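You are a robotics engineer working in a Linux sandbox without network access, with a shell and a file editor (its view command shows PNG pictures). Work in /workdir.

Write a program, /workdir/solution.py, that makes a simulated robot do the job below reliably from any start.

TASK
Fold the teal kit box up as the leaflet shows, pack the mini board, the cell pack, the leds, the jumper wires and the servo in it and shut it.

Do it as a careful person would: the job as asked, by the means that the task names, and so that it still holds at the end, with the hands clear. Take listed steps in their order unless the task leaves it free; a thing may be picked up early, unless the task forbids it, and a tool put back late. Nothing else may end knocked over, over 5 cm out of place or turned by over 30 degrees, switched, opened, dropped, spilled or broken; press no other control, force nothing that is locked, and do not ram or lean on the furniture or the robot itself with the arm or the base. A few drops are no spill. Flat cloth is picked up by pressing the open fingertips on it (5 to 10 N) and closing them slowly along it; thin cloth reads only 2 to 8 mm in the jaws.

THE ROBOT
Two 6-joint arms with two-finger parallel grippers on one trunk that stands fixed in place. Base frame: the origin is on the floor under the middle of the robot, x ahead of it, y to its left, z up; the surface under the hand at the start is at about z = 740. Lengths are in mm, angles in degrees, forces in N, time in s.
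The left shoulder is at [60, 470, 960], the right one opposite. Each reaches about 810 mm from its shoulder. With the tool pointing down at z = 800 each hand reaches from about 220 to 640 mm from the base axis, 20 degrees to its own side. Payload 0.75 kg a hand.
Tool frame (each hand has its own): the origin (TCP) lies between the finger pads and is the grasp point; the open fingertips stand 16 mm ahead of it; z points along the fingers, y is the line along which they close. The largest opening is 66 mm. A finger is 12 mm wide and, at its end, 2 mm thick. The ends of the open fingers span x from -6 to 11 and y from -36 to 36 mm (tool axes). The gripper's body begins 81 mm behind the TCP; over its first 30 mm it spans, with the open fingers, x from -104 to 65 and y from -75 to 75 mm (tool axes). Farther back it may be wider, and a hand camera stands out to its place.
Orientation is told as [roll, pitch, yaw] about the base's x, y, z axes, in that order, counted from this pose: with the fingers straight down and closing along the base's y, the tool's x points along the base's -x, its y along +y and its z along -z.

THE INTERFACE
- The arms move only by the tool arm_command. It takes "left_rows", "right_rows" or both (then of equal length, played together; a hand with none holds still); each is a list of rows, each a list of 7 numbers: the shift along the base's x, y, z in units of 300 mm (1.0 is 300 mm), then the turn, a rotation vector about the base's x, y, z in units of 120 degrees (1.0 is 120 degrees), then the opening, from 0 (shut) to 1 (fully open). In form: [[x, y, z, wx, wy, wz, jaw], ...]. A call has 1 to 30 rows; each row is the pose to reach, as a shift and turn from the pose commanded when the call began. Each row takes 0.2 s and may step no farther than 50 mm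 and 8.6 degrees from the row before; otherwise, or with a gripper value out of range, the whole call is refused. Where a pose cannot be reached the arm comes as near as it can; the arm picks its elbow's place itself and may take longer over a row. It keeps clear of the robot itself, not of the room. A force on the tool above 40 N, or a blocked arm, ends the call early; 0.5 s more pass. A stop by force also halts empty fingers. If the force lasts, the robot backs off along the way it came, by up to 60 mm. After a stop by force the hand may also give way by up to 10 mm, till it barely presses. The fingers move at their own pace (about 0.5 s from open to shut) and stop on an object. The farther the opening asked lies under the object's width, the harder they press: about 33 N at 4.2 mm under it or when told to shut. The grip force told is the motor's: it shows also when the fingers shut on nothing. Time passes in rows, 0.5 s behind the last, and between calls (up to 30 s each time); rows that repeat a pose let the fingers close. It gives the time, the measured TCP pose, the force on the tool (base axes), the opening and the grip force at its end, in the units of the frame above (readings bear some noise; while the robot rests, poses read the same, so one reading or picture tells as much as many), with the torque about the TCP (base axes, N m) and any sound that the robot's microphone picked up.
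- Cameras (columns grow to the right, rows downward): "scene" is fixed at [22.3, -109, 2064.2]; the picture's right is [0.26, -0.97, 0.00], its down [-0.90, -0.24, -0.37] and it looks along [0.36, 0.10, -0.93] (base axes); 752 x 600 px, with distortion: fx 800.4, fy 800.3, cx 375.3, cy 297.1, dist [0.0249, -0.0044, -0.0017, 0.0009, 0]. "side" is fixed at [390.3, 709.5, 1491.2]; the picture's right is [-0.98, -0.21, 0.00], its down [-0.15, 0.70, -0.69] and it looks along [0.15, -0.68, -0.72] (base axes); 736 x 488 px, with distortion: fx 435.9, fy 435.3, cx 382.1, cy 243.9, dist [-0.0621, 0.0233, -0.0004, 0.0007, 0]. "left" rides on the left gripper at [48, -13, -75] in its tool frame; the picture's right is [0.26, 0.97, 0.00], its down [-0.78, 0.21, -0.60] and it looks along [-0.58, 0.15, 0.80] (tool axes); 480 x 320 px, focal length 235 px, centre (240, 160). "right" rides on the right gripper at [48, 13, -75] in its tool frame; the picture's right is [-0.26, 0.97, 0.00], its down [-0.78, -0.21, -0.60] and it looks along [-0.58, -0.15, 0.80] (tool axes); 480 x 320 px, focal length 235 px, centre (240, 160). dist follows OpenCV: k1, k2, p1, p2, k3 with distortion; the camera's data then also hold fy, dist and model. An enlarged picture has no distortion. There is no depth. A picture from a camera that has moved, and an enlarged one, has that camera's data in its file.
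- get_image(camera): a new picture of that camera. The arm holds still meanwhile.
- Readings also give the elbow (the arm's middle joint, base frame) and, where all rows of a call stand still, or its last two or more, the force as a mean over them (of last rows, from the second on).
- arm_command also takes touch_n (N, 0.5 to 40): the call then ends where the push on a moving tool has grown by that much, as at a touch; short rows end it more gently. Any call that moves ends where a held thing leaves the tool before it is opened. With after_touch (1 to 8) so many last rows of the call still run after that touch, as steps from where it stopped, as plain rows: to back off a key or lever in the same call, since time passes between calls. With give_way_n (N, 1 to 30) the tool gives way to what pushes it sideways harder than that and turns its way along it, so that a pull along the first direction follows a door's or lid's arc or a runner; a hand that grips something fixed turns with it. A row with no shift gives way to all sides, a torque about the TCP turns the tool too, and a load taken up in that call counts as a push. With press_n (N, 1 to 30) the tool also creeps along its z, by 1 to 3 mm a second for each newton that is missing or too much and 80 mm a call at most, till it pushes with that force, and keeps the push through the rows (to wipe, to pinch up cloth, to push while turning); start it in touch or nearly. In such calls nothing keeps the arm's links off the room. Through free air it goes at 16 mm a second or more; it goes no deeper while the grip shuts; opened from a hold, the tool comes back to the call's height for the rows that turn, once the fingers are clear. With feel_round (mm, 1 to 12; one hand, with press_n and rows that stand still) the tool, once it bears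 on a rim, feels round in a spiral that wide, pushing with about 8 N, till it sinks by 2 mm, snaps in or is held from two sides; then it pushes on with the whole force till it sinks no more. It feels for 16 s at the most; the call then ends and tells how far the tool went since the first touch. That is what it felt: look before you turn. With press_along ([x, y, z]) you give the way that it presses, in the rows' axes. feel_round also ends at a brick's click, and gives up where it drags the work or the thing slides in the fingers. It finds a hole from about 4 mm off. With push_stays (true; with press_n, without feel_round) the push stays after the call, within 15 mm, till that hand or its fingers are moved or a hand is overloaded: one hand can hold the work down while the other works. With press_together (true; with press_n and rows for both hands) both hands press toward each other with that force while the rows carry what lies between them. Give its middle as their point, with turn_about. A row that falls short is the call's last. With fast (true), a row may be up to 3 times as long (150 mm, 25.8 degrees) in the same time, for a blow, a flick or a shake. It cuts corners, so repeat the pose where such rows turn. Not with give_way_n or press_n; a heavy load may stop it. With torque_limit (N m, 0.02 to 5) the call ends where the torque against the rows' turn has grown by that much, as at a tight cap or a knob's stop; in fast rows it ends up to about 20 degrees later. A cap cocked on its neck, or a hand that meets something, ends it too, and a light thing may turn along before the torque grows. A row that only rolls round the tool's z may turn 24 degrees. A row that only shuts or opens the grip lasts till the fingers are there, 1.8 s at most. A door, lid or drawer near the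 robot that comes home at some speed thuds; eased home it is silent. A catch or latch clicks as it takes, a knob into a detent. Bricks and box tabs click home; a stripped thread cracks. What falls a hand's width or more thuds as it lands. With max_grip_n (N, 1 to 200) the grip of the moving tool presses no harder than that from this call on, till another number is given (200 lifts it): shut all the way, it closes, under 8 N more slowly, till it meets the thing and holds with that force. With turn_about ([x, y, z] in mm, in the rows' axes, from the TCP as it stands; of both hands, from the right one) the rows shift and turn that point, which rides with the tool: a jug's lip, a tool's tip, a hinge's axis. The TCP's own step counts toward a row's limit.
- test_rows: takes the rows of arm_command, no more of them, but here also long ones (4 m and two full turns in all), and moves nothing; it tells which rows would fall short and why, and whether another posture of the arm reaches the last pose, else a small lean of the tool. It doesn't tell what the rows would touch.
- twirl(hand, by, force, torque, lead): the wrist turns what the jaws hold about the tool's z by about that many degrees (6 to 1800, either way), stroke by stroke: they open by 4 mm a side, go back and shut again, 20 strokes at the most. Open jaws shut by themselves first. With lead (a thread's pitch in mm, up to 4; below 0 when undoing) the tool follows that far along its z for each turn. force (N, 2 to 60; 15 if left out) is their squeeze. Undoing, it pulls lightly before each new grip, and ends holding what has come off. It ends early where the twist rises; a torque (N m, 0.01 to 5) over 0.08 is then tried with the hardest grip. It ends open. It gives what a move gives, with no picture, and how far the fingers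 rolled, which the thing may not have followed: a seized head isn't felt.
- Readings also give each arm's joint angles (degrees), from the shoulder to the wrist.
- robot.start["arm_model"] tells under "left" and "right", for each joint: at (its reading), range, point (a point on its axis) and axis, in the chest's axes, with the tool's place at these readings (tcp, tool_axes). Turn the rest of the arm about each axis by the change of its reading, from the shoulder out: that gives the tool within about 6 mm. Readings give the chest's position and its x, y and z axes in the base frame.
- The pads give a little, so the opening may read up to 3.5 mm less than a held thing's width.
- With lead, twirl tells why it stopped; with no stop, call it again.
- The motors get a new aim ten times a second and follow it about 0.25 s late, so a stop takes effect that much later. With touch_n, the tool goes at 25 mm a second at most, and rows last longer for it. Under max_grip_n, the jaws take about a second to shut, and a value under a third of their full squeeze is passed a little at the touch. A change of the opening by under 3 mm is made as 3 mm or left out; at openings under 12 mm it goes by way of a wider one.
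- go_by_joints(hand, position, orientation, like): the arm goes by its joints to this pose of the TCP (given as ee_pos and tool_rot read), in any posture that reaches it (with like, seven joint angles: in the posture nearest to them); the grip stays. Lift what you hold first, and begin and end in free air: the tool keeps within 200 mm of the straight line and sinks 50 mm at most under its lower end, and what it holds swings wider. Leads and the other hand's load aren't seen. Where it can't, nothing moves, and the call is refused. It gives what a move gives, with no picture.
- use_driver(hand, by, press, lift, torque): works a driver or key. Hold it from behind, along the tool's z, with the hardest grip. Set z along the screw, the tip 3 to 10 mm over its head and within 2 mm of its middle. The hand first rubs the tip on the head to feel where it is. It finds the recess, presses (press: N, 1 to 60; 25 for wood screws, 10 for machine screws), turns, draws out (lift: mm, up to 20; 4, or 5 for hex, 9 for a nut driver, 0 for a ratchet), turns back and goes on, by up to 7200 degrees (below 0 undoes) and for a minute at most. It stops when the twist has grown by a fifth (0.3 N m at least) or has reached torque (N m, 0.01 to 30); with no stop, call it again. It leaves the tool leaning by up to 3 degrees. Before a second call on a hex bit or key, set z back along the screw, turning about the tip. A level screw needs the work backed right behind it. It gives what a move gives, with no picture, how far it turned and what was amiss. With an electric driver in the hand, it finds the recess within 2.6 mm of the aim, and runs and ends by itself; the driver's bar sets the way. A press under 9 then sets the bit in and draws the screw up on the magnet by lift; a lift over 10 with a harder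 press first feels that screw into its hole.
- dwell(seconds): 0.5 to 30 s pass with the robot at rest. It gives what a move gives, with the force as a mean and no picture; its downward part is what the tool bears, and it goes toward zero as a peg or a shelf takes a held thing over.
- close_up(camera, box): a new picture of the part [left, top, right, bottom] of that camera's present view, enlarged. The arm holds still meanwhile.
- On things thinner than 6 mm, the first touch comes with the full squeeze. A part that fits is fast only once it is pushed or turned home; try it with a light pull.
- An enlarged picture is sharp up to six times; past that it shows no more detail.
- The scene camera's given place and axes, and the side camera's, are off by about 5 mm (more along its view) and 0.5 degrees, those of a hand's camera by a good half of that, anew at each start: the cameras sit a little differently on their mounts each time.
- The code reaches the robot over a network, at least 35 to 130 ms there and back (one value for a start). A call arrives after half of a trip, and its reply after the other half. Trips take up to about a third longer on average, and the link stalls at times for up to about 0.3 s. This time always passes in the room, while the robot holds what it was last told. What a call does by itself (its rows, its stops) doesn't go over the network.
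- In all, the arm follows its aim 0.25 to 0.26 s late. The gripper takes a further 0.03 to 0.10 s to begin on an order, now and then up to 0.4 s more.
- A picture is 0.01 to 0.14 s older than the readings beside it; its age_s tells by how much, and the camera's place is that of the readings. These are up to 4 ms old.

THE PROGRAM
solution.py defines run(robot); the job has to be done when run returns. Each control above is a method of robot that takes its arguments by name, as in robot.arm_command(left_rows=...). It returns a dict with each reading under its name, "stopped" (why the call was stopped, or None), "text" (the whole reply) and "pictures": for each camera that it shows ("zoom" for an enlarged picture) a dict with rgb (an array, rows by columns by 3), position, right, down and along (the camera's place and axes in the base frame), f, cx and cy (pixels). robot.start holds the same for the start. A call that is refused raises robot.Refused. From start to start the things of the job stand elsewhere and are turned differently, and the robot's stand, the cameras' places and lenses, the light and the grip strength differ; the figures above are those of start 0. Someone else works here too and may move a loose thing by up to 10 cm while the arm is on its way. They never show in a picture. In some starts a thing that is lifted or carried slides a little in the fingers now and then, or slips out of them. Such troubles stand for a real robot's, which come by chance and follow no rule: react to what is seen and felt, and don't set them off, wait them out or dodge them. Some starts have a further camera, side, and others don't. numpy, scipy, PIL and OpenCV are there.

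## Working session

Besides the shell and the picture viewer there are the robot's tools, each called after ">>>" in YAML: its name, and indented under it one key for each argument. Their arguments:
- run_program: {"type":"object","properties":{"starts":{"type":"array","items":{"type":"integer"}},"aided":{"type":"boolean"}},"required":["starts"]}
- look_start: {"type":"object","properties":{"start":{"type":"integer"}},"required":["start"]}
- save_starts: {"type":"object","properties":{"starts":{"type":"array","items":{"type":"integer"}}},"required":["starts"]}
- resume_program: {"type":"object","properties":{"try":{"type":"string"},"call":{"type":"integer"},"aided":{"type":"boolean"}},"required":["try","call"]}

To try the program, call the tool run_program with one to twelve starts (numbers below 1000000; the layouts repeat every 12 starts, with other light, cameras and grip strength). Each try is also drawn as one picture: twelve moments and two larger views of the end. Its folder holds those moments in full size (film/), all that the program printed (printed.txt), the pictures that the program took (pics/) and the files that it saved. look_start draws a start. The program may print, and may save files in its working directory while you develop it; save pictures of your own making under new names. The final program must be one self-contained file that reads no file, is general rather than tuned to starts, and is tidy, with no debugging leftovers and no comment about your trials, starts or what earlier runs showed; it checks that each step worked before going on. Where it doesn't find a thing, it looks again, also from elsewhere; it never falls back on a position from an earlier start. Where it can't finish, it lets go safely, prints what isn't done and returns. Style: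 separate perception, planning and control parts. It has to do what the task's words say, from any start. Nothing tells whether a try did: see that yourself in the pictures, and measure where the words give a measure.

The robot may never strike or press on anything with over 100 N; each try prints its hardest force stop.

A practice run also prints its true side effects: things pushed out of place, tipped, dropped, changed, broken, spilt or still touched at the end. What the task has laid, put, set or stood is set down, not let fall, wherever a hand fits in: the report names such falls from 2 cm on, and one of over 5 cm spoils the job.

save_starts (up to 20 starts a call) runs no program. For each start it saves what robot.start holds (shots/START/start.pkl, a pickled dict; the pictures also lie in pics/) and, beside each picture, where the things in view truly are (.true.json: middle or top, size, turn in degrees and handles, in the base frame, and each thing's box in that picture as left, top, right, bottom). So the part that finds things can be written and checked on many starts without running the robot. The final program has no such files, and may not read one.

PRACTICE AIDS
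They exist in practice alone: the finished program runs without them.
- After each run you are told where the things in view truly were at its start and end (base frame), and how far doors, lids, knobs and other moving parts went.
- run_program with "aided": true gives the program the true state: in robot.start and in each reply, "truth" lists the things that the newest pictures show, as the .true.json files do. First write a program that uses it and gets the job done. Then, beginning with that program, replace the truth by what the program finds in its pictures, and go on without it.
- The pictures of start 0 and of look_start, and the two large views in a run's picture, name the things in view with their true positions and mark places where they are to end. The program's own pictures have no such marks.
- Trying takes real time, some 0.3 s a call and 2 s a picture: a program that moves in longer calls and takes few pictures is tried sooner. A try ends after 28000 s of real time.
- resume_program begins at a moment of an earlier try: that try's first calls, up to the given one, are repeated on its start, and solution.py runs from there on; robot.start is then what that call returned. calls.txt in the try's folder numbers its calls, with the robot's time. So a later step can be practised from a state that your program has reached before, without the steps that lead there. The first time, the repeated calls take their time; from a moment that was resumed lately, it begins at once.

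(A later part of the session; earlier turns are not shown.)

```bash
cd /workdir && cat src/h_job.py src/g_pack.py
```

```text
# ======================================================================== the job

# Hand poses over the blank for calibrating an arm: u, v, height, the fingers' slant along u and v, their roll.
CALIBRATION_POSES = [(-40, 90, 130, 0, 0.2, -60), (-60, 60, 110, 0.3, 0.6, -80), (40, 60, 120, 0.5, 0.3, -50),
                     (60, 20, 110, 0.1, 0.9, -20), (-20, 40, 140, -0.3, 0.8, 0), (-80, 0, 120, -0.2, 0.3, 20),
                     (0, 20, 130, 0.4, 0.5, 50), (60, 40, 110, 0.6, 0.6, 80), (-60, -20, 110, 0.2, 1, 30),
                     (0, 0, 100, 0, 0.6, -30)]
MOST_TRIES = 6
EARS = {f"{SIDE[s]} {END[f]} ear": (s, f) for f in (1, -1) for s in SIDE}
WALL_DOUBTS = [{f"{side} wall": angles(72, 96)} for side in SIDE.values()]
FRONT_DOUBTS = [{"front wall": angles(0, 90, 15), "wall top": (0, 25, 50, 90), "inner wall": (0, 25, 90)},
                {"front wall": angles(0, 93, 3)}]
LID_DOUBTS = [{"back wall": angles(0, 90, 6), "lid": (0, 15, 30, 45, 60, 75, 91)},
              {"back wall": angles(0, 91)}, {"lid": angles(-3, 93)}]


class Step:
    """A piece of work: what it is called, how it is done, and the folds that it may change."""

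    def __init__(self, name, action, doubts=()):
        self.name, self.action, self.doubts = name, action, doubts


class Job:
    """Decides from what is seen which step comes next, and repeats those that did not work."""

    def __init__(self, robot):
        self.rig = Rig(robot)
        self.eyes = Eyes(self.rig)
        self.folder, self.packer = Folder(self.rig, self.eyes), Packer(self.rig, self.eyes)
        self.tries, self.passed = collections.Counter(), set()
        self.table, self.stations = None, {}
        self.to_do = [("folding the tray", self.next_for_tray), ("folding the lid", self.next_for_lid),
                      ("packing", self.next_for_packing), ("shutting the lid", self.next_for_shutting)]

    @property
    def box(self):
        return self.eyes.box

    def prepare(self):
        """Find the things, and learn from pictures of the blank where the hands truly are."""
        self.rig.park(*HANDS)
        self.eyes.find_blank()
        for hand in HANDS:
            if not any(self.calibrate(hand) for _ in range(3)):
                raise Trouble(f"the {hand} hand's camera does not find the blank")
        self.eyes.survey()
        offset = np.mean([arm.model.errors[6:8] for arm in self.rig.arms.values()], 0)
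        self.table = self.eyes.table
        self.stations = plan_stations(self.table, self.box, offset)

    def calibrate(self, hand):
        arm, box, side, shots = self.rig.arms[hand], self.box, 1 if hand == "left" else -1, []
        for u, v, z, slant_u, slant_v, roll in CALIBRATION_POSES:
            R = tool_axes([slant_u, -side * slant_v, -1], about_z(side * (roll - 55)) @ Y)
            tips = (box.at(u, v * side, z) + np.array([-0.5, 0.7 * side, 0]) * back for back in range(0, 200, 15))
            tip = next((p for p in tips if arm.can_reach(p, R, 15)), None)
            if tip is not None:
                self.rig.move(speed=200, spin=40, **{hand: Aim(tip, R, OPENING)})
                shots.append((*self.rig.hand_view(hand), box))
        self.rig.park(hand)
        if not self.eyes.look().is_near(box, 1.5, 0.5):
            return False
        agreeing, miss = calibrate_arm(arm.model, shots)
        if agreeing < 300 or miss > 0.8:
            arm.model.errors[:] = 0
            return False
        arm.adopt()
        try:
            touch = self.folder.touch(hand)
        except Trouble:
            touch = None
        self.rig.park(hand)
        if touch:
            calibrate_arm(arm.model, shots, [touch])
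            arm.adopt()
        self.eyes.look()
        return bool(touch)

    def work(self):
        while self.to_do:
            step = self.to_do[0][1]()
            if step:
                self.take(step)
            else:
                self.to_do.pop(0)

    def take(self, step):
        if self.tries[step.name] >= MOST_TRIES:
            raise Trouble(f"could not {step.name}")
        try:
            step.action()
        except Trouble as trouble:
            print(f"{step.name}: {trouble}")
            self.let_go()
        self.tries[step.name] += 1
        self.rig.park(*HANDS)
        self.eyes.look(*step.doubts)

    def let_go(self):
        """Loosen any grip and draw back the hands that are at work, the one that holds the box down last."""
        for arm in sorted(self.rig.arms.values(), key=lambda arm: -arm.tip[2]):
            with contextlib.suppress(Trouble):
                arm.adopt()
                if 3 < arm.width < OPENING - 3:
                    self.rig.move(hold=2, **{arm.name: Aim(jaw=min(OPENING, arm.width + 16), force=0)})
                if arm.tip[2] < TABLE + 200:
                    self.rig.back_off(arm.name, 70)

    def at_station(self, station, step):
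        """The step, or first what brings the box to the station for it."""
        goal, eyes, moving = self.stations[station], self.eyes, f"move the box for the {station}"
        if self.box.is_near(goal, 14, 3.5) and (has_foothold(self.table, self.box, station) or self.tries[moving] > 2):
            return step
        eyes.survey()
        path = plan_drag(eyes.table, self.box, goal)
        zone = work_zone(self.box, path, self.stations, station)
        for name, packet in sorted(eyes.packets.items(), key=lambda item: item[1].origin[0]):
            if Plan.read(zone, packet.footprint()).any() and not is_stowed(self.box, packet, -10):
                return Step(f"put the {name} aside", lambda: self.packer.put_aside(name, zone))
        move = self.folder.tow if self.front_stands() else self.folder.drag
        return Step(moving, lambda: move(path))

    def stands(self, panel, least):
        """Whether a panel is folded far enough. One that has passed before may since have been pushed back a little."""
        if self.box[panel] < (68 if panel in self.passed else least):
            return False
        self.passed.add(panel)
        return True

    def front_stands(self):
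        """Whether the front wall is upright, which it stays only while the inner wall is hooked over the ears."""
        return self.box["front wall"] > 80

    def next_for_tray(self):
        box, folder, tries = self.box, self.folder, self.tries
        if self.front_stands():
            folder.expect({"wall top": 90, "inner wall": 90})
            if self.rig.clicks >= 2 or tries["seat the tabs"] >= 2:
                return None
            return self.at_station("front", Step("seat the tabs", folder.secure_front, FRONT_DOUBTS + WALL_DOUBTS))
        for s, side in SIDE.items():
            wall = f"{side} wall"
            ears = [ear for ear in EARS if ear.startswith(side)]
            n = tries[f"fold the {wall}"]
            if not self.stands(wall, 85.5 - n):
                doubts = [{wall: angles(0, 99)}, *({ear: angles(-60, 15, 3)} for ear in ears)]
                return self.at_station(wall, Step(f"fold the {wall}", lambda: folder.fold_wall(s, n), doubts))
        for ear, (s, f) in EARS.items():
            if box[ear] < 78 and (f > 0 or box["front wall"] < 20):
                doubts = WALL_DOUBTS + [{ear: angles(-60, 111)}]
                return self.at_station("front", Step(f"fold the {ear}", lambda: folder.fold_ear(s, f), doubts))
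        n = tries["square the walls"]
        leaning = [s for s, side in SIDE.items() if box[f"{side} wall"] < 86 - n]
        if leaning:
            return self.at_station("front", Step("square the walls", lambda: folder.square_walls(leaning, n), WALL_DOUBTS))
        if box["front wall"] < 20 and box["wall top"] < 35:
            n = tries["crease the wall's top"]
            return self.at_station("front", Step("crease the wall's top", lambda: folder.crease_wall_top(n),
                                                 [{"wall top": angles(0, 75)}]))
        return self.at_station("front", Step("fold the front wall", folder.fold_front, FRONT_DOUBTS + WALL_DOUBTS))

    def next_for_lid(self):
        box, folder, tries = self.box, self.folder, self.tries
        if box["back wall"] > 15:
            return None
        for s, side in SIDE.items():
            wing = f"{side} wing"
            n = tries[f"fold the {wing}"]
            if not self.stands(wing, 86.5 - n):
                step = Step(f"fold the {wing}", lambda: folder.fold_wing(s, n), [{wing: angles(0, 105)}])
                return self.at_station(wing if wing in LID_STATIONS else "lid", step)
        if box["tuck"] < 38:
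            n = tries["crease the tuck"]
            return self.at_station("lid", Step("crease the tuck", lambda: folder.crease_tuck(n), [{"tuck": angles(0, 90)}]))
        return self.at_station("lid", Step("fold the back wall", folder.fold_back_wall, LID_DOUBTS))

    def next_for_packing(self):
        eyes, shoulder = self.eyes, self.rig.right.model.chain.shoulder
        eyes.survey()
        self.packer.search()
        loose = [p for p in eyes.packets.values() if not is_stowed(self.box, p)]
        if loose:
            name = min(loose, key=lambda p: np.linalg.norm(p.origin - shoulder) + 100 * self.tries[f"pack the {p.name}"]).name
            step = Step(f"pack the {name}", lambda: self.packer.stow(name))
            return step if self.box.is_near(self.stations["lid"], 25, 10) else self.at_station("lid", step)
        for name in PACKETS:
            if name not in eyes.packets:
                return Step(f"find the {name}", lambda: None)
        return None

    def next_for_shutting(self):
        if self.box["back wall"] > 82 and self.box["lid"] > 82:
            return None
        step = Step("shut the lid", self.folder.shut_lid, LID_DOUBTS)
        return step if self.box.is_near(self.stations["lid"], 25, 10) else self.at_station("lid", step)


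def run(robot):
    job = Job(robot)
    try:
        job.prepare()
        job.work()
        print("The kit box is folded, packed and shut.")
    except Trouble as trouble:
        job.let_go()
        with contextlib.suppress(Trouble):
            job.rig.park(*HANDS)
        print(f"Stopped: {trouble}. Not done: {', '.join(name for name, _ in job.to_do)}.")

# ======================================================================== packing

class Packer:
    """The right hand's work with the packets."""

    def __init__(self, rig, eyes):
        self.rig, self.eyes, self.arm = rig, eyes, rig.right

    def heights(self, without, box=None):
        others = [p for name, p in self.eyes.packets.items() if name != without]
        return height_map(self.eyes.table, box or self.eyes.box, others)

    def level(self, packet):
        """The height of what the packet lies on."""
        return CARD * Plan.read(Plan.covered([self.eyes.box.hulls()["floor"]]), packet.origin)

    def stow(self, name):
        """Put a packet into the box; one that is out of easy reach is brought nearer first."""
        heights = self.heights(name)
        if not self.transfer(name, slots(self.eyes.box, self.eyes.packets[name], heights)[:12], heights):
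            self.put_aside(name, Plan.distance(Plan.covered(self.eyes.box.hulls().values())) < 45)

    def put_aside(self, name, zone):
        """Take a packet to a free place on the table, outside a zone."""
        heights, packet = self.heights(name), self.eyes.packets[name]
        if not self.transfer(name, free_spots(self.arm, packet, self.eyes.table, heights, zone), heights):
            self.slide(packet, heights)

    def hover(self, grasp, height):
        """Hold the open hand over a grasp, so that its camera sees the packet."""
        tip = grasp.tip + 14 * grasp.R[:, 0] * [1, 1, 0] + height * grasp.R[:, 2] / grasp.R[2, 2]
        tip = self.rig.within_reach("right", tip, grasp.R)
        near = np.linalg.norm((tip - self.arm.tip)[:2]) < 60
        self.rig.travel("right", tip, grasp.R, OPENING, height if near else 110)

    def transfer(self, name, goals, heights):
        """Pick a packet up and set it down at one of the goals; False if there is no way to do so."""
        eyes, packet = self.eyes, self.eyes.packets[name]
        for _ in range(4):
            plan = plan_transfer(self.arm, packet, self.level(packet), goals, heights)
            if not plan:
                return False
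            take, put, goal = plan
            self.hover(take, 37 + Plan.read(heights, packet.footprint(40)).max().clip(18, WALL_TOP))
            seen = eyes.packet_near(packet)
            if not seen:
                eyes.packed.pop(name, None)
                raise Trouble(f"the {name} is no longer where it was")
            seen = seen.put(Frame(*seen.origin[:2], packet.yaw + wrap(seen.yaw - packet.yaw, 180)))
            if seen.is_near(packet, 10, 8) and (seen.size == packet.size).all():
                break
            packet = seen
        else:
            raise Trouble(f"the {name} does not stay in one place")
        eyes.packed.pop(name, None)
        take.tip, take.R = seen.at(packet.local(take.tip)), seen.R @ packet.R.T @ take.R
        self.carry(name, take, put, heights, self.level(goal) > 0)
        if self.level(goal):
            self.hover(put, 75)
            eyes.packed[name] = eyes.packet_near(packet.put(goal)) or packet.put(goal), eyes.box
        return True

    def holds(self, grasp):
        return grasp.width - 6 < self.arm.width < grasp.width + 4

    def carry(self, name, take, put, heights, into_box):
        """Grip, carry and set down. In trouble, a packet that is still held goes back to where it was."""
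        rig = self.rig
        rig.move(speed=80, right=[Aim(take.tip - 30 * take.R[:, 2], take.R, take.jaw), Aim(take.tip)])
        rig.move(right=Aim(take.tip + np.clip(take.tip - self.arm.tip, -3, 3)))
        rig.move(hold=3, right=Aim(jaw=0))
        try:
            if self.holds(take):
                rig.move(speed=110, right=carrying_path(take, put, heights))
            if not self.holds(take):
                raise Trouble(f"the {name} is not in the fingers")
            if into_box:
                self.eyes.see_unmoved(5, 3)
        except Trouble:
            if self.holds(take):
                rig.move(speed=80, right=carrying_path(self.arm.aim, take, heights))
                self.set_down(take)
            raise
        self.set_down(put)

    def set_down(self, grasp):
        rig = self.rig
        rig.move(speed=70, right=Aim(grasp.tip + 10 * Z))
        aside = np.clip(grasp.tip - self.arm.tip, -3, 3) * [0.6, 0.6, 0]
        rig.move(speed=30, hold=1, right=Aim(grasp.tip + aside))
        rig.move(hold=2, right=Aim(jaw=grasp.jaw))
        rig.move(speed=80, right=Aim(grasp.tip - 62 * grasp.R[:, 2]))

    def search(self):
        """Look over the table with the hand's camera for packets that the scene camera does not show."""
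        for x, y in ((380, -140), (520, -100), (560, -260), (480, -400), (340, -380), (420, -260)):
            if len(self.eyes.packets) == len(PACKETS):
                break
            R = tool_axes([0.45, 0.3, -1], [-0.55, 0.83, 0])
            self.rig.travel("right", self.rig.within_reach("right", np.array([x, y, TABLE + 170]), R), R, OPENING, 170)
            self.eyes.packets = find_packets(self.rig.hand_view("right")[0]) | self.eyes.packets

    def slide(self, packet, heights):
        """Draw a packet that cannot be gripped where it lies toward more room, with a fingertip on its top."""
        top = packet.origin + (self.level(packet) + packet.size[2]) * Z
        home = unit((self.arm.model.chain.shoulder - top) * [1, 1, 0])
        room = np.minimum(Plan.distance(heights > CARD + 1), self.eyes.table.inside)
        step = max((about_z(a) @ home * length for a in range(0, 360, 20) for length in (20, 45)),
                   key=lambda d: min(Plan.read(room, packet.footprint() + d).min(), 35) + 0.3 * d @ home
                   - 100 * (Plan.read(room, packet.footprint(-3) + d / 2).min() == 0))
        R = least_lean(self.arm, lambda a: tool_axes(-Z * cos(a) - home * sin(a), np.cross(home, Z)), [top, top + step])
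        self.rig.travel("right", top + 12 * Z, R, 0, 110)
        self.rig.move(speed=30, right=[Aim(top), Aim(force=-3 * Z), Aim(top + step, force=unit(step) * 2 - 3 * Z)])
        self.rig.back_off("right", 50)
```

```bash
cd /workdir && cat src/e_control.py src/d_plan.py
```

```text
# ======================================================================== control

DEAD_BAND = np.array([0.29, 0.68, 0.47, 0.2, 0.15, 0.3])      # joint friction, degrees
STIFFNESS = np.array([85, 200, 180, 45, 150, 10.0])           # N m per radian
SAG = np.array([[0, 0, 0], [1.0, 0.3, 0.5], [0, 0.3, 0.9], [0, 0, 0], [0, 0, 0], [0, 0, 0]])
ROW_TIME = 0.2
PARKING = {"left": np.array([300, 560, 1000.0]), "right": np.array([300, -540, 1000.0])}


class Aim:
    """A way point: fingertips' middle, tool axes, opening (mm) and the force to exert (N).

    What is left out stays as it was.
    """

    def __init__(self, tip=None, R=None, jaw=None, force=None):
        self.tip = None if tip is None else np.asarray(tip, float)
        self.R = R
        self.jaw = jaw
        self.force = None if force is None else np.zeros(3) + force

    def after(self, last):
        return Aim(*(getattr(last, k) if getattr(self, k) is None else getattr(self, k)
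                     for k in ("tip", "R", "jaw", "force")))

    def toward(self, other, share):
        return Aim(self.tip + share * (other.tip - self.tip),
                   turn(share * rotvec(other.R @ self.R.T)) @ self.R,
                   self.jaw + share * (other.jaw - self.jaw),
                   self.force + share * (other.force - self.force))


class Arm:
    """One arm: its latest readings, what is wanted of it and what it was last told."""

    def __init__(self, name, reading):
        self.name = name
        self.model = ArmModel(name)
        self.read(reading)
        self.drag = np.zeros(6)
        self.told = self.model.chain.forward(self.q)
        self.aim = Aim(jaw=OPENING, force=0)
        self.adopt()

    def read(self, reading):
        self.q = np.delete(reading[self.name + "_joint angles"], 2)
        self.width = reading[self.name + "_width"]
        self.force = np.array(reading[self.name + "_ft_force"])
        self.read_pose = np.array(reading[self.name + "_ee_pos"]), from_rpy(reading[self.name + "_tool_rot"])

    @property
    def tip(self):
        return self.model.tip(self.q)[0]

    @property
    def R(self):
        return self.model.tip(self.q)[1]

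    def adopt(self):
        """Take the place where the hand has got to as the one wanted."""
        self.aim = Aim(self.tip, self.R).after(self.aim)
        self.wanted = self.q.copy()

    def can_reach(self, tip, R, spare=8.0):
        q, left = self.model.joints(tip, R)
        return left > spare and joint_margin(q) > 4 and abs(q[4]) > 6

    def can_follow(self, aims):
        """Whether the arm can go straight through these way points without turning its wrist over."""
        last, q = aims[0], self.model.joints(aims[0].tip, aims[0].R)[0]
        for aim in aims[1:]:
            aim = aim.after(last)
            for share in np.linspace(0.1, 1, 10):
                step = last.toward(aim, share)
                new, spare = self.model.joints(step.tip, step.R, q)
                if spare < 3 or joint_margin(new) < 3 or abs(new[4]) < 8 or np.abs(new - q).max() > 40:
                    return False
                q = new
            last = aim
        return np.abs(q - self.model.joints(last.tip, last.R)[0]).max() < 1

    def setpoint(self, q, drag, force):
        """The pose to command so that the soft joints come to q, moving against friction."""
        J, levers = self.model.chain.statics(q)
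        lead = DEAD_BAND * drag - SAG @ levers + np.degrees(J.T @ force / STIFFNESS)
        return self.model.chain.forward(q + lead)

    def rows(self, aims):
        """For each aim: the pose to command, the aim itself, its joints and their direction of travel."""
        rows, q, drag = [], self.wanted, self.drag
        for aim in aims:
            new, spare = self.model.joints(aim.tip, aim.R, q)
            if spare < 1 or joint_margin(new) < 1:
                raise Trouble(f"the {self.name} hand cannot reach {np.round(aim.tip)}")
            drag, q = np.clip(drag + (new - q) / 0.1, -1, 1), new
            rows.append((self.setpoint(q, drag, aim.force), aim, q, drag))
        return rows


class Rig:
    """The robot's controls, in true coordinates."""

    def __init__(self, robot):
        self.robot = robot
        self.arms = {h: Arm(h, robot.start) for h in HANDS}
        self.left, self.right = self.arms["left"], self.arms["right"]
        self.clicks = 0

    def call(self, control, **arguments):
        try:
            reply = getattr(self.robot, control)(**arguments)
        except self.robot.Refused as refusal:
            raise Trouble(f"{control} was refused: {refusal}") from None
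        if "left_ee_pos" in reply:
            for arm in self.arms.values():
                arm.read(reply)
        self.clicks += str(reply.get("heard")).count("click")
        return reply

    def bulk(self):
        """Balls (middle, radius) that hold both arms."""
        balls = []
        for arm in self.arms.values():
            elbow, wrist, R, _ = arm.model.chain.links(arm.q)
            for a, b in ((arm.model.chain.shoulder, elbow), (elbow, wrist)):
                balls += [(a + (b - a) * share, 85) for share in np.linspace(0, 1, 6)]
            balls += [(arm.tip - back * R[:, 2], radius) for back, radius in ((30, 70), (120, 140))]
        return balls

    def hand_view(self, hand):
        """A picture by a hand's camera, with the joints and the camera's given mount."""
        arm = self.arms[hand]
        view = View(self.call("get_image", camera=hand)["pictures"][hand])
        p, R = arm.read_pose
        mount = (view.place - p) @ R, R.T @ view.axes
        view.place, view.axes = arm.model.camera(arm.q, mount)
        return view, arm.q.copy(), mount

    def _halted(self, hands):
        """After a stop, the commanded pose is the one from which the arm sags to where it is."""
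        for arm in (self.arms[h] for h in hands):
            arm.told = arm.setpoint(arm.q, np.zeros(6), np.zeros(3))
            arm.aim = Aim(force=0).after(arm.aim)
            arm.adopt()

    def jump(self, hand, tip, R):
        """Go by the joints through free air; this also makes the commanded pose known."""
        arm = self.arms[hand]
        q, _ = arm.model.joints(tip, R)
        pose = arm.model.chain.forward(q)
        reply = self.call("go_by_joints", hand=hand, position=pose[0].tolist(), orientation=to_rpy(pose[1]).tolist(),
                          like=np.insert(q, 2, 0).tolist())
        if reply["stopped"]:
            self._halted([hand])
            raise Trouble(reply["stopped"])
        arm.told, arm.drag, arm.aim = pose, np.zeros(6), Aim(force=0).after(arm.aim)
        arm.adopt()

    def move(self, speed=130.0, spin=35.0, hold=0, **paths):
        """Lead one or both hands through way points, given as left=... and right=..., in step."""
        paths = {h: p if isinstance(p, list) else [p] for h, p in paths.items()}
        fine = {h: [] for h in paths}
        last = {h: self.arms[h].aim for h in paths}
        for i in range(max(map(len, paths.values()))):
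            goal = {h: p[min(i, len(p) - 1)].after(last[h]) for h, p in paths.items()}
            need = max(max(np.linalg.norm(goal[h].tip - last[h].tip) / speed,
                           np.linalg.norm(rotvec(goal[h].R @ last[h].R.T)) / spin,
                           np.linalg.norm(goal[h].force - last[h].force) / 20) for h in paths)
            n = max(1, int(np.ceil(need / ROW_TIME - 1e-6)))
            for h in paths:
                fine[h] += [last[h].toward(goal[h], k / n) for k in range(1, n + 1)]
            last = goal
        rows = {h: self.arms[h].rows(fine[h] + fine[h][-1:] * hold) for h in paths}
        while any(rows.values()):
            rows = self._within_limits(rows)
            done = self._send({h: r[:30] for h, r in rows.items()})
            rows = {h: r[done:] for h, r in rows.items()}

    def _within_limits(self, rows):
        """Split rows that step farther than the interface allows."""
        out = {h: [] for h in rows}
        before = {h: self.arms[h].told for h in rows}
        for step in zip(*rows.values()):
            shifts = {h: (r[0][0] - before[h][0], rotvec(r[0][1] @ before[h][1].T)) for h, r in zip(rows, step)}
            n = 1 + int(max(max(np.linalg.norm(d) / 47, np.linalg.norm(w) / 8.3) for d, w in shifts.values()))
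            for h, row in zip(rows, step):
                (p, R), (d, w) = before[h], shifts[h]
                out[h] += [((p + d * k / n, turn(w * k / n) @ R),) + row[1:] for k in range(1, n + 1)]
                before[h] = row[0]
        return out

    def _send(self, rows):
        """Play rows; gives how many of them were done."""
        arguments = {}
        for h, part in rows.items():
            p0, R0 = self.arms[h].told
            arguments[h + "_rows"] = [
                np.r_[(p - p0) / 300, rotvec(R @ R0.T) / 120, np.clip(aim.jaw / OPENING, 0, 1)].tolist()
                for (p, R), aim, _, _ in part]
        reply = self.call("arm_command", **arguments)
        stopped = reply["stopped"] or ""
        row = re.search(r"row (\d+)", stopped)
        done = min(int(row[1]) if row else 30, len(next(iter(rows.values()))))
        for h, part in rows.items():
            arm = self.arms[h]
            arm.told, arm.aim, arm.wanted, arm.drag = part[done - 1]
        if "left the tool" in stopped:       # also comes when a fold gives way between the fingers
            for arm in (self.arms[h] for h in rows):
                arm.told = arm.setpoint(arm.q, np.zeros(6), np.zeros(3))
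            return max(done - 1, 1)
        if stopped or "out of reach" in reply["text"]:
            self._halted(rows)
            raise Trouble(stopped or "a pose was out of reach")
        return done

    def within_reach(self, hand, tip, R):
        """The nearest point toward the shoulder that the hand can get to."""
        arm = self.arms[hand]
        for _ in range(30):
            if arm.model.joints(tip, R)[1] > 8:
                break
            tip = tip + 8 * unit((arm.model.chain.shoulder - tip + HAND_LENGTH * R[:, 2]) * [1, 1, 0])
        return tip

    def rise(self, hand, height):
        """Stop pushing and go up to at least this height over the table."""
        arm = self.arms[hand]
        if arm.aim.force.any():
            arm.adopt()
            self.move(**{hand: Aim(force=0)})
        if arm.aim.tip[2] < TABLE + height - 5:
            self.move(**{hand: Aim(self.within_reach(hand, np.r_[arm.aim.tip[:2], TABLE + height], arm.aim.R))})

    def back_off(self, hand, distance):
        """Stop pushing and draw the fingers back along themselves."""
        arm = self.arms[hand]
        arm.adopt()
        self.move(**{hand: [Aim(force=0), Aim(arm.tip - distance * arm.R[:, 2])]})

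    def travel(self, hand, tip, R, jaw, height):
        """Go up to a height, across, and down to a pose."""
        arm = self.arms[hand]
        self.rise(hand, height)
        over = Aim(self.within_reach(hand, np.r_[tip[:2], max(tip[2], TABLE + height)], R), R, jaw)
        if not arm.can_follow([arm.aim, over]):
            self.rise(hand, 170)
            self.jump(hand, self.within_reach(hand, np.r_[tip[:2], max(over.tip[2], TABLE + 190)], R), R)
        self.move(speed=200, spin=40, **{hand: [over, Aim(tip)]})

    def park(self, *hands):
        """Take hands up and aside, out of the scene camera's way."""
        for hand in hands:
            if np.linalg.norm(self.arms[hand].tip - PARKING[hand]) > 40:
                self.rise(hand, 170)
                self.jump(hand, PARKING[hand], DOWN)

# ======================================================================== planning

# Where the box has to lie for each part of the work, so that both arms reach it: x, y, turn.
TRAY_STATIONS = {"near wall": (425, 15, 0), "far wall": (385, 12, 3), "front": (385, 10, 1)}
LID_STATIONS = {"near wing": (395, -135, 0), "lid": (395, -135, 0)}
# Where a finger takes up a flap that may lie by the table's edge: u, v.
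FOOTHOLDS = {"near wall": (-149.5, -58), "near wing": (-136.8, 218)}
# The closing direction, in the box's frame, that turns each hand's camera away from the work.
ACROSS = {"left": 0, "right": 180}
# What the wings and the tuck leave free of the box's floor: u from, u to, v from, v to.
FLOOR_ROOM = np.array([-83, 83, -65, 76.5])


def lean(frame, u, v, closing):
    """Tool axes with the hand leaning so many degrees toward +u and +v, closing along an azimuth."""
    return tool_axes(-frame.dir(np.tan(np.radians(u)), np.tan(np.radians(v)), 1),
                     frame.dir(cos(closing), sin(closing), 0))


def low_corner(R):
    """How far the lowest corner of a fingertip lies under its middle."""
    return 5 * abs(R[2, 0]) + 2 * abs(R[2, 1])


def least_lean(arm, axes, points, start=0, spare=10):
    """The first of axes(start), axes(start + 2), ... with which the arm reaches all the points."""
    for angle in range(start, 60, 2):
        if all(arm.can_reach(p, axes(angle), spare) for p in points):
            return axes(angle)
    raise Trouble(f"the {arm.name} hand cannot reach {np.round(points[0])}")


def hand_points(tip, R, jaw):
    """Points on the outside of the fingers and of the gripper's body."""
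    points = []
    for back in np.arange(0, 91, 6.0):
        wide = min(back / 62, 1)
        points += itertools.product(np.linspace(-5 - 17 * wide, 5 + 22 * wide, 5),
                                    np.array([-1, 1]) * (jaw / 2 + 2 + min(0.4 * back, 23)), [-back])
    for x0, x1, y, back in ((-20, 20, 73, 90), (40, 60, 22, 82), (-112, -20, 25, 105)):
        points += itertools.product(np.arange(x0, x1 + 1, 10), np.arange(-y, y + 1, 10), [-back, -back - 30])
    return tip + np.array(points) @ R.T


def height_map(table, box, packets):
    """How high things stand on each cell of the table."""
    grid = np.where(table.tall, 250, np.where(table.other, 20, 0)).astype(np.float32)
    for points in [*box.hulls().values(), *(p.points() for p in packets)]:
        grid = np.maximum(grid, Plan.covered([points]) * (points[:, 2].max() - TABLE))
    return grid


def is_clear(heights, tip, R, jaw):
    """Whether the hand touches nothing at this pose and on its way there from behind."""
    points = hand_points(tip, R, jaw)
    points = np.vstack([points - back * R[:, 2] for back in (0, 20, 40)])
    return (points[:, 2] - TABLE - Plan.read(heights, points)).min() > 0.5


def swept(box, path):
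    """The cells that the box passes over on its way through these frames."""
    frames = [a.toward(b, share) for a, b in zip(path, path[1:]) for share in np.linspace(0, 1, 12)]
    return Plan.covered(h for frame in frames for h in box.put(frame).hulls().values())


def has_foothold(table, frame, station):
    """Whether the finger that takes up the flap comes down well on the table or well off it."""
    if station not in FOOTHOLDS:
        return True
    edge = frame.at(*FOOTHOLDS[station], 0)
    return Plan.read(table.inside, edge) > 18 or Plan.read(table.outside, edge) > 6


def plan_stations(table, box, offset):
    """The stations, shifted as far as the table's edge and other things on the table require."""
    def place(stations, right):
        placed = {}
        for name, (x, y, yaw) in stations.items():
            frames = [Frame(x + offset[0] + dx, y + offset[1] - right, yaw) for dx in sorted(range(-10, 40, 2), key=abs)]
            placed[name] = max(frames, key=lambda f: all(has_foothold(table, f.moved(d, 0), name) for d in (-5, 5)))
        return placed

    room = Plan.distance(table.other)
    options = [place(TRAY_STATIONS, right) for right in range(0, 61, 4)]
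    return max(options, key=lambda s: min(room[swept(box, list(s.values()))].min(), 11)) | place(LID_STATIONS, 0)


def plan_drag(table, box, goal):
    """Frames through which to drag the box to a goal: at once, or first back from things beside the lid."""
    crowding = np.maximum(0, 12 - Plan.distance(table.other)) ** 2
    paths = [[goal]] + [[box.moved(0, -back), goal] for back in (20, 40, 60, 80)]
    paths += [[Frame(box.origin[0], goal.origin[1], box.yaw), goal]]
    costs = [crowding[swept(box, [box] + path)].sum() + 20 * n for n, path in enumerate(paths)]
    return paths[int(np.argmin(costs))]


def work_zone(box, path, stations, station):
    """The cells that the box and the fingers will need on a path to a station, and from there on."""
    def patch(frame, u, v0, v1):
        return frame.at(np.array(list(itertools.product((-u, u), (v0, v1), [0]))))

    patches = [patch(stations[name], 98, -88, 300) for name in LID_STATIONS]
    if station in TRAY_STATIONS:
        path = path + [stations["far wall"], stations["front"]]
        patches += [patch(stations["front"], 200, -150, 300), patch(stations["front"], 25, -235, 0)]
    return Plan.distance(swept(box, [box, *path]) | Plan.covered(patches)) < 12


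class Grasp:
    """How to take a packet: the tool's axes, the fingertips' place, the width between them and the opening."""

    def __init__(self, tip, R, width, jaw):
        self.tip, self.R, self.width, self.jaw = tip, R, width, jaw

    def carried(self, start, goal, level):
        """The same grasp once the packet has gone from one frame to another, at a height over the table."""
        return Grasp(goal.at(start.local(self.tip)) + level * Z, goal.R @ start.R.T @ self.R, self.width,
                     self.width + 7)


def grasps(arm, packet, heights, level=0.0):
    """The grasps that the arm reaches and has room for, the most upright first."""
    found = []
    for axis, flip in itertools.product((1, 0), (1, -1)):
        closing, width = flip * packet.R[:, axis], packet.size[axis]
        for tilt in sorted(range(-60, 61, 6), key=abs) if width < 56 else []:
            R = turn(closing * tilt) @ tool_axes(-Z, closing)
            tip = packet.origin + (level + max(5, packet.size[2] - 14) + low_corner(R)) * Z + 4 * R[:, 2] * [1, 1, 0]
            if arm.can_reach(tip, R) and arm.can_reach(tip + 30 * Z, R):
                jaws = [j for j in (min(OPENING, width + 24), width + 12) if is_clear(heights, tip, R, j)]
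                if jaws:
                    found.append((abs(tilt) + 9 * (axis == 0) + 5 * (jaws[0] < width + 14), Grasp(tip, R, width, jaws[0])))
                    break
    return [grasp for _, grasp in sorted(found, key=lambda f: f[0])]


def free_spots(arm, packet, table, heights, zone):
    """Frames on the table, well within reach and outside the zone, where the packet would have room."""
    room = np.minimum(Plan.distance(heights > 0), Plan.distance(zone) + 16)
    room = np.minimum(np.minimum(room, table.inside + 10), Plan.distance(table.tall) - 50)
    places = Plan.POINTS[::2, ::2].reshape(-1, 3)
    reach = np.linalg.norm((places - arm.model.chain.shoulder)[:, :2], axis=1)
    places = places[(reach > 290) & (reach < 555) & (places[:, 0] > 285) & (Plan.read(room, places) > 20)]
    found = []
    for yaw in (90, 0):
        footprint = packet.put(Frame(0, 0, yaw)).footprint() - TABLE * Z
        least = Plan.read(room, places[:, None] + footprint).min(1)
        cost = np.linalg.norm(places - packet.origin, axis=1) - 10 * np.minimum(least, 24)
        found += [(c, Frame(*p[:2], yaw)) for c, p in zip(cost[least > 17], places[least > 17])]
    return [(frame, 0.0) for _, frame in sorted(found, key=lambda f: f[0])[:200:5]]


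def slots(box, packet, heights):
    """Places in the box (frame, height): the packet's own slot, else the lowest and nearest with room."""
    slot, found = PACKETS[packet.name].slot, []
    for du, dv in itertools.product(range(-99, 100, 3), range(-75, 76, 3)):
        frame = box.moved(*(slot + [du, dv]), 90)
        if is_stowed(box, packet.put(frame), 3):
            level = Plan.read(heights, packet.put(frame).footprint(1)).max()
            found.append((level * 20 + np.hypot(du, dv), frame, level))
    return [(frame, level) for _, frame, level in sorted(found, key=lambda f: f[0])[:400]
            if level + packet.size[2] < WALL_TOP - 10]


def is_stowed(box, packet, margin=0.0):
    """Whether the packet lies in the box, clear of where the wings and the tuck come down."""
    u, v, _ = box.local(packet.points()).T
    return ((np.array([u.min(), u.max(), v.min(), v.max()]) - FLOOR_ROOM) * [1, -1, 1, -1] >= margin).all()


def plan_transfer(arm, packet, level, goals, heights):
    """A grasp, the same grasp at a goal, and that goal: the first one (frame, height) that works. Else None."""
    takes = grasps(arm, packet, heights, level)
    for (frame, goal_level), take, half_turn in itertools.product(goals, takes, (0, 180)):
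        goal = frame.moved(0, 0, half_turn)
        put = take.carried(packet, goal, goal_level - level)
        if (abs(wrap(goal.yaw - packet.yaw)) < 135 and arm.can_reach(put.tip, put.R)
                and is_clear(heights, put.tip + 2 * Z, put.R, put.jaw - 4)
                and arm.can_follow([Aim(take.tip + 30 * Z, take.R, 0, 0), Aim(put.tip + 75 * Z, put.R)])):
            return take, put, goal
    return None


def carrying_path(take, put, heights):
    """Way points from one grasp to above another that keep the packet low, but clear of all on the way."""
    shares = np.linspace(0, 1, 3 + int(np.linalg.norm(put.tip - take.tip) / 30))
    path = [Aim(take.tip, take.R, 0, 0).toward(Aim(put.tip, put.R, 0, 0), share) for share in shares]
    under = cv2.dilate(np.minimum(heights, WALL_TOP), cv2.getStructuringElement(cv2.MORPH_ELLIPSE, (41, 41)))
    for aim in path:
        aim.tip[2] = TABLE + 22 + Plan.read(under, aim.tip)
    return path
```

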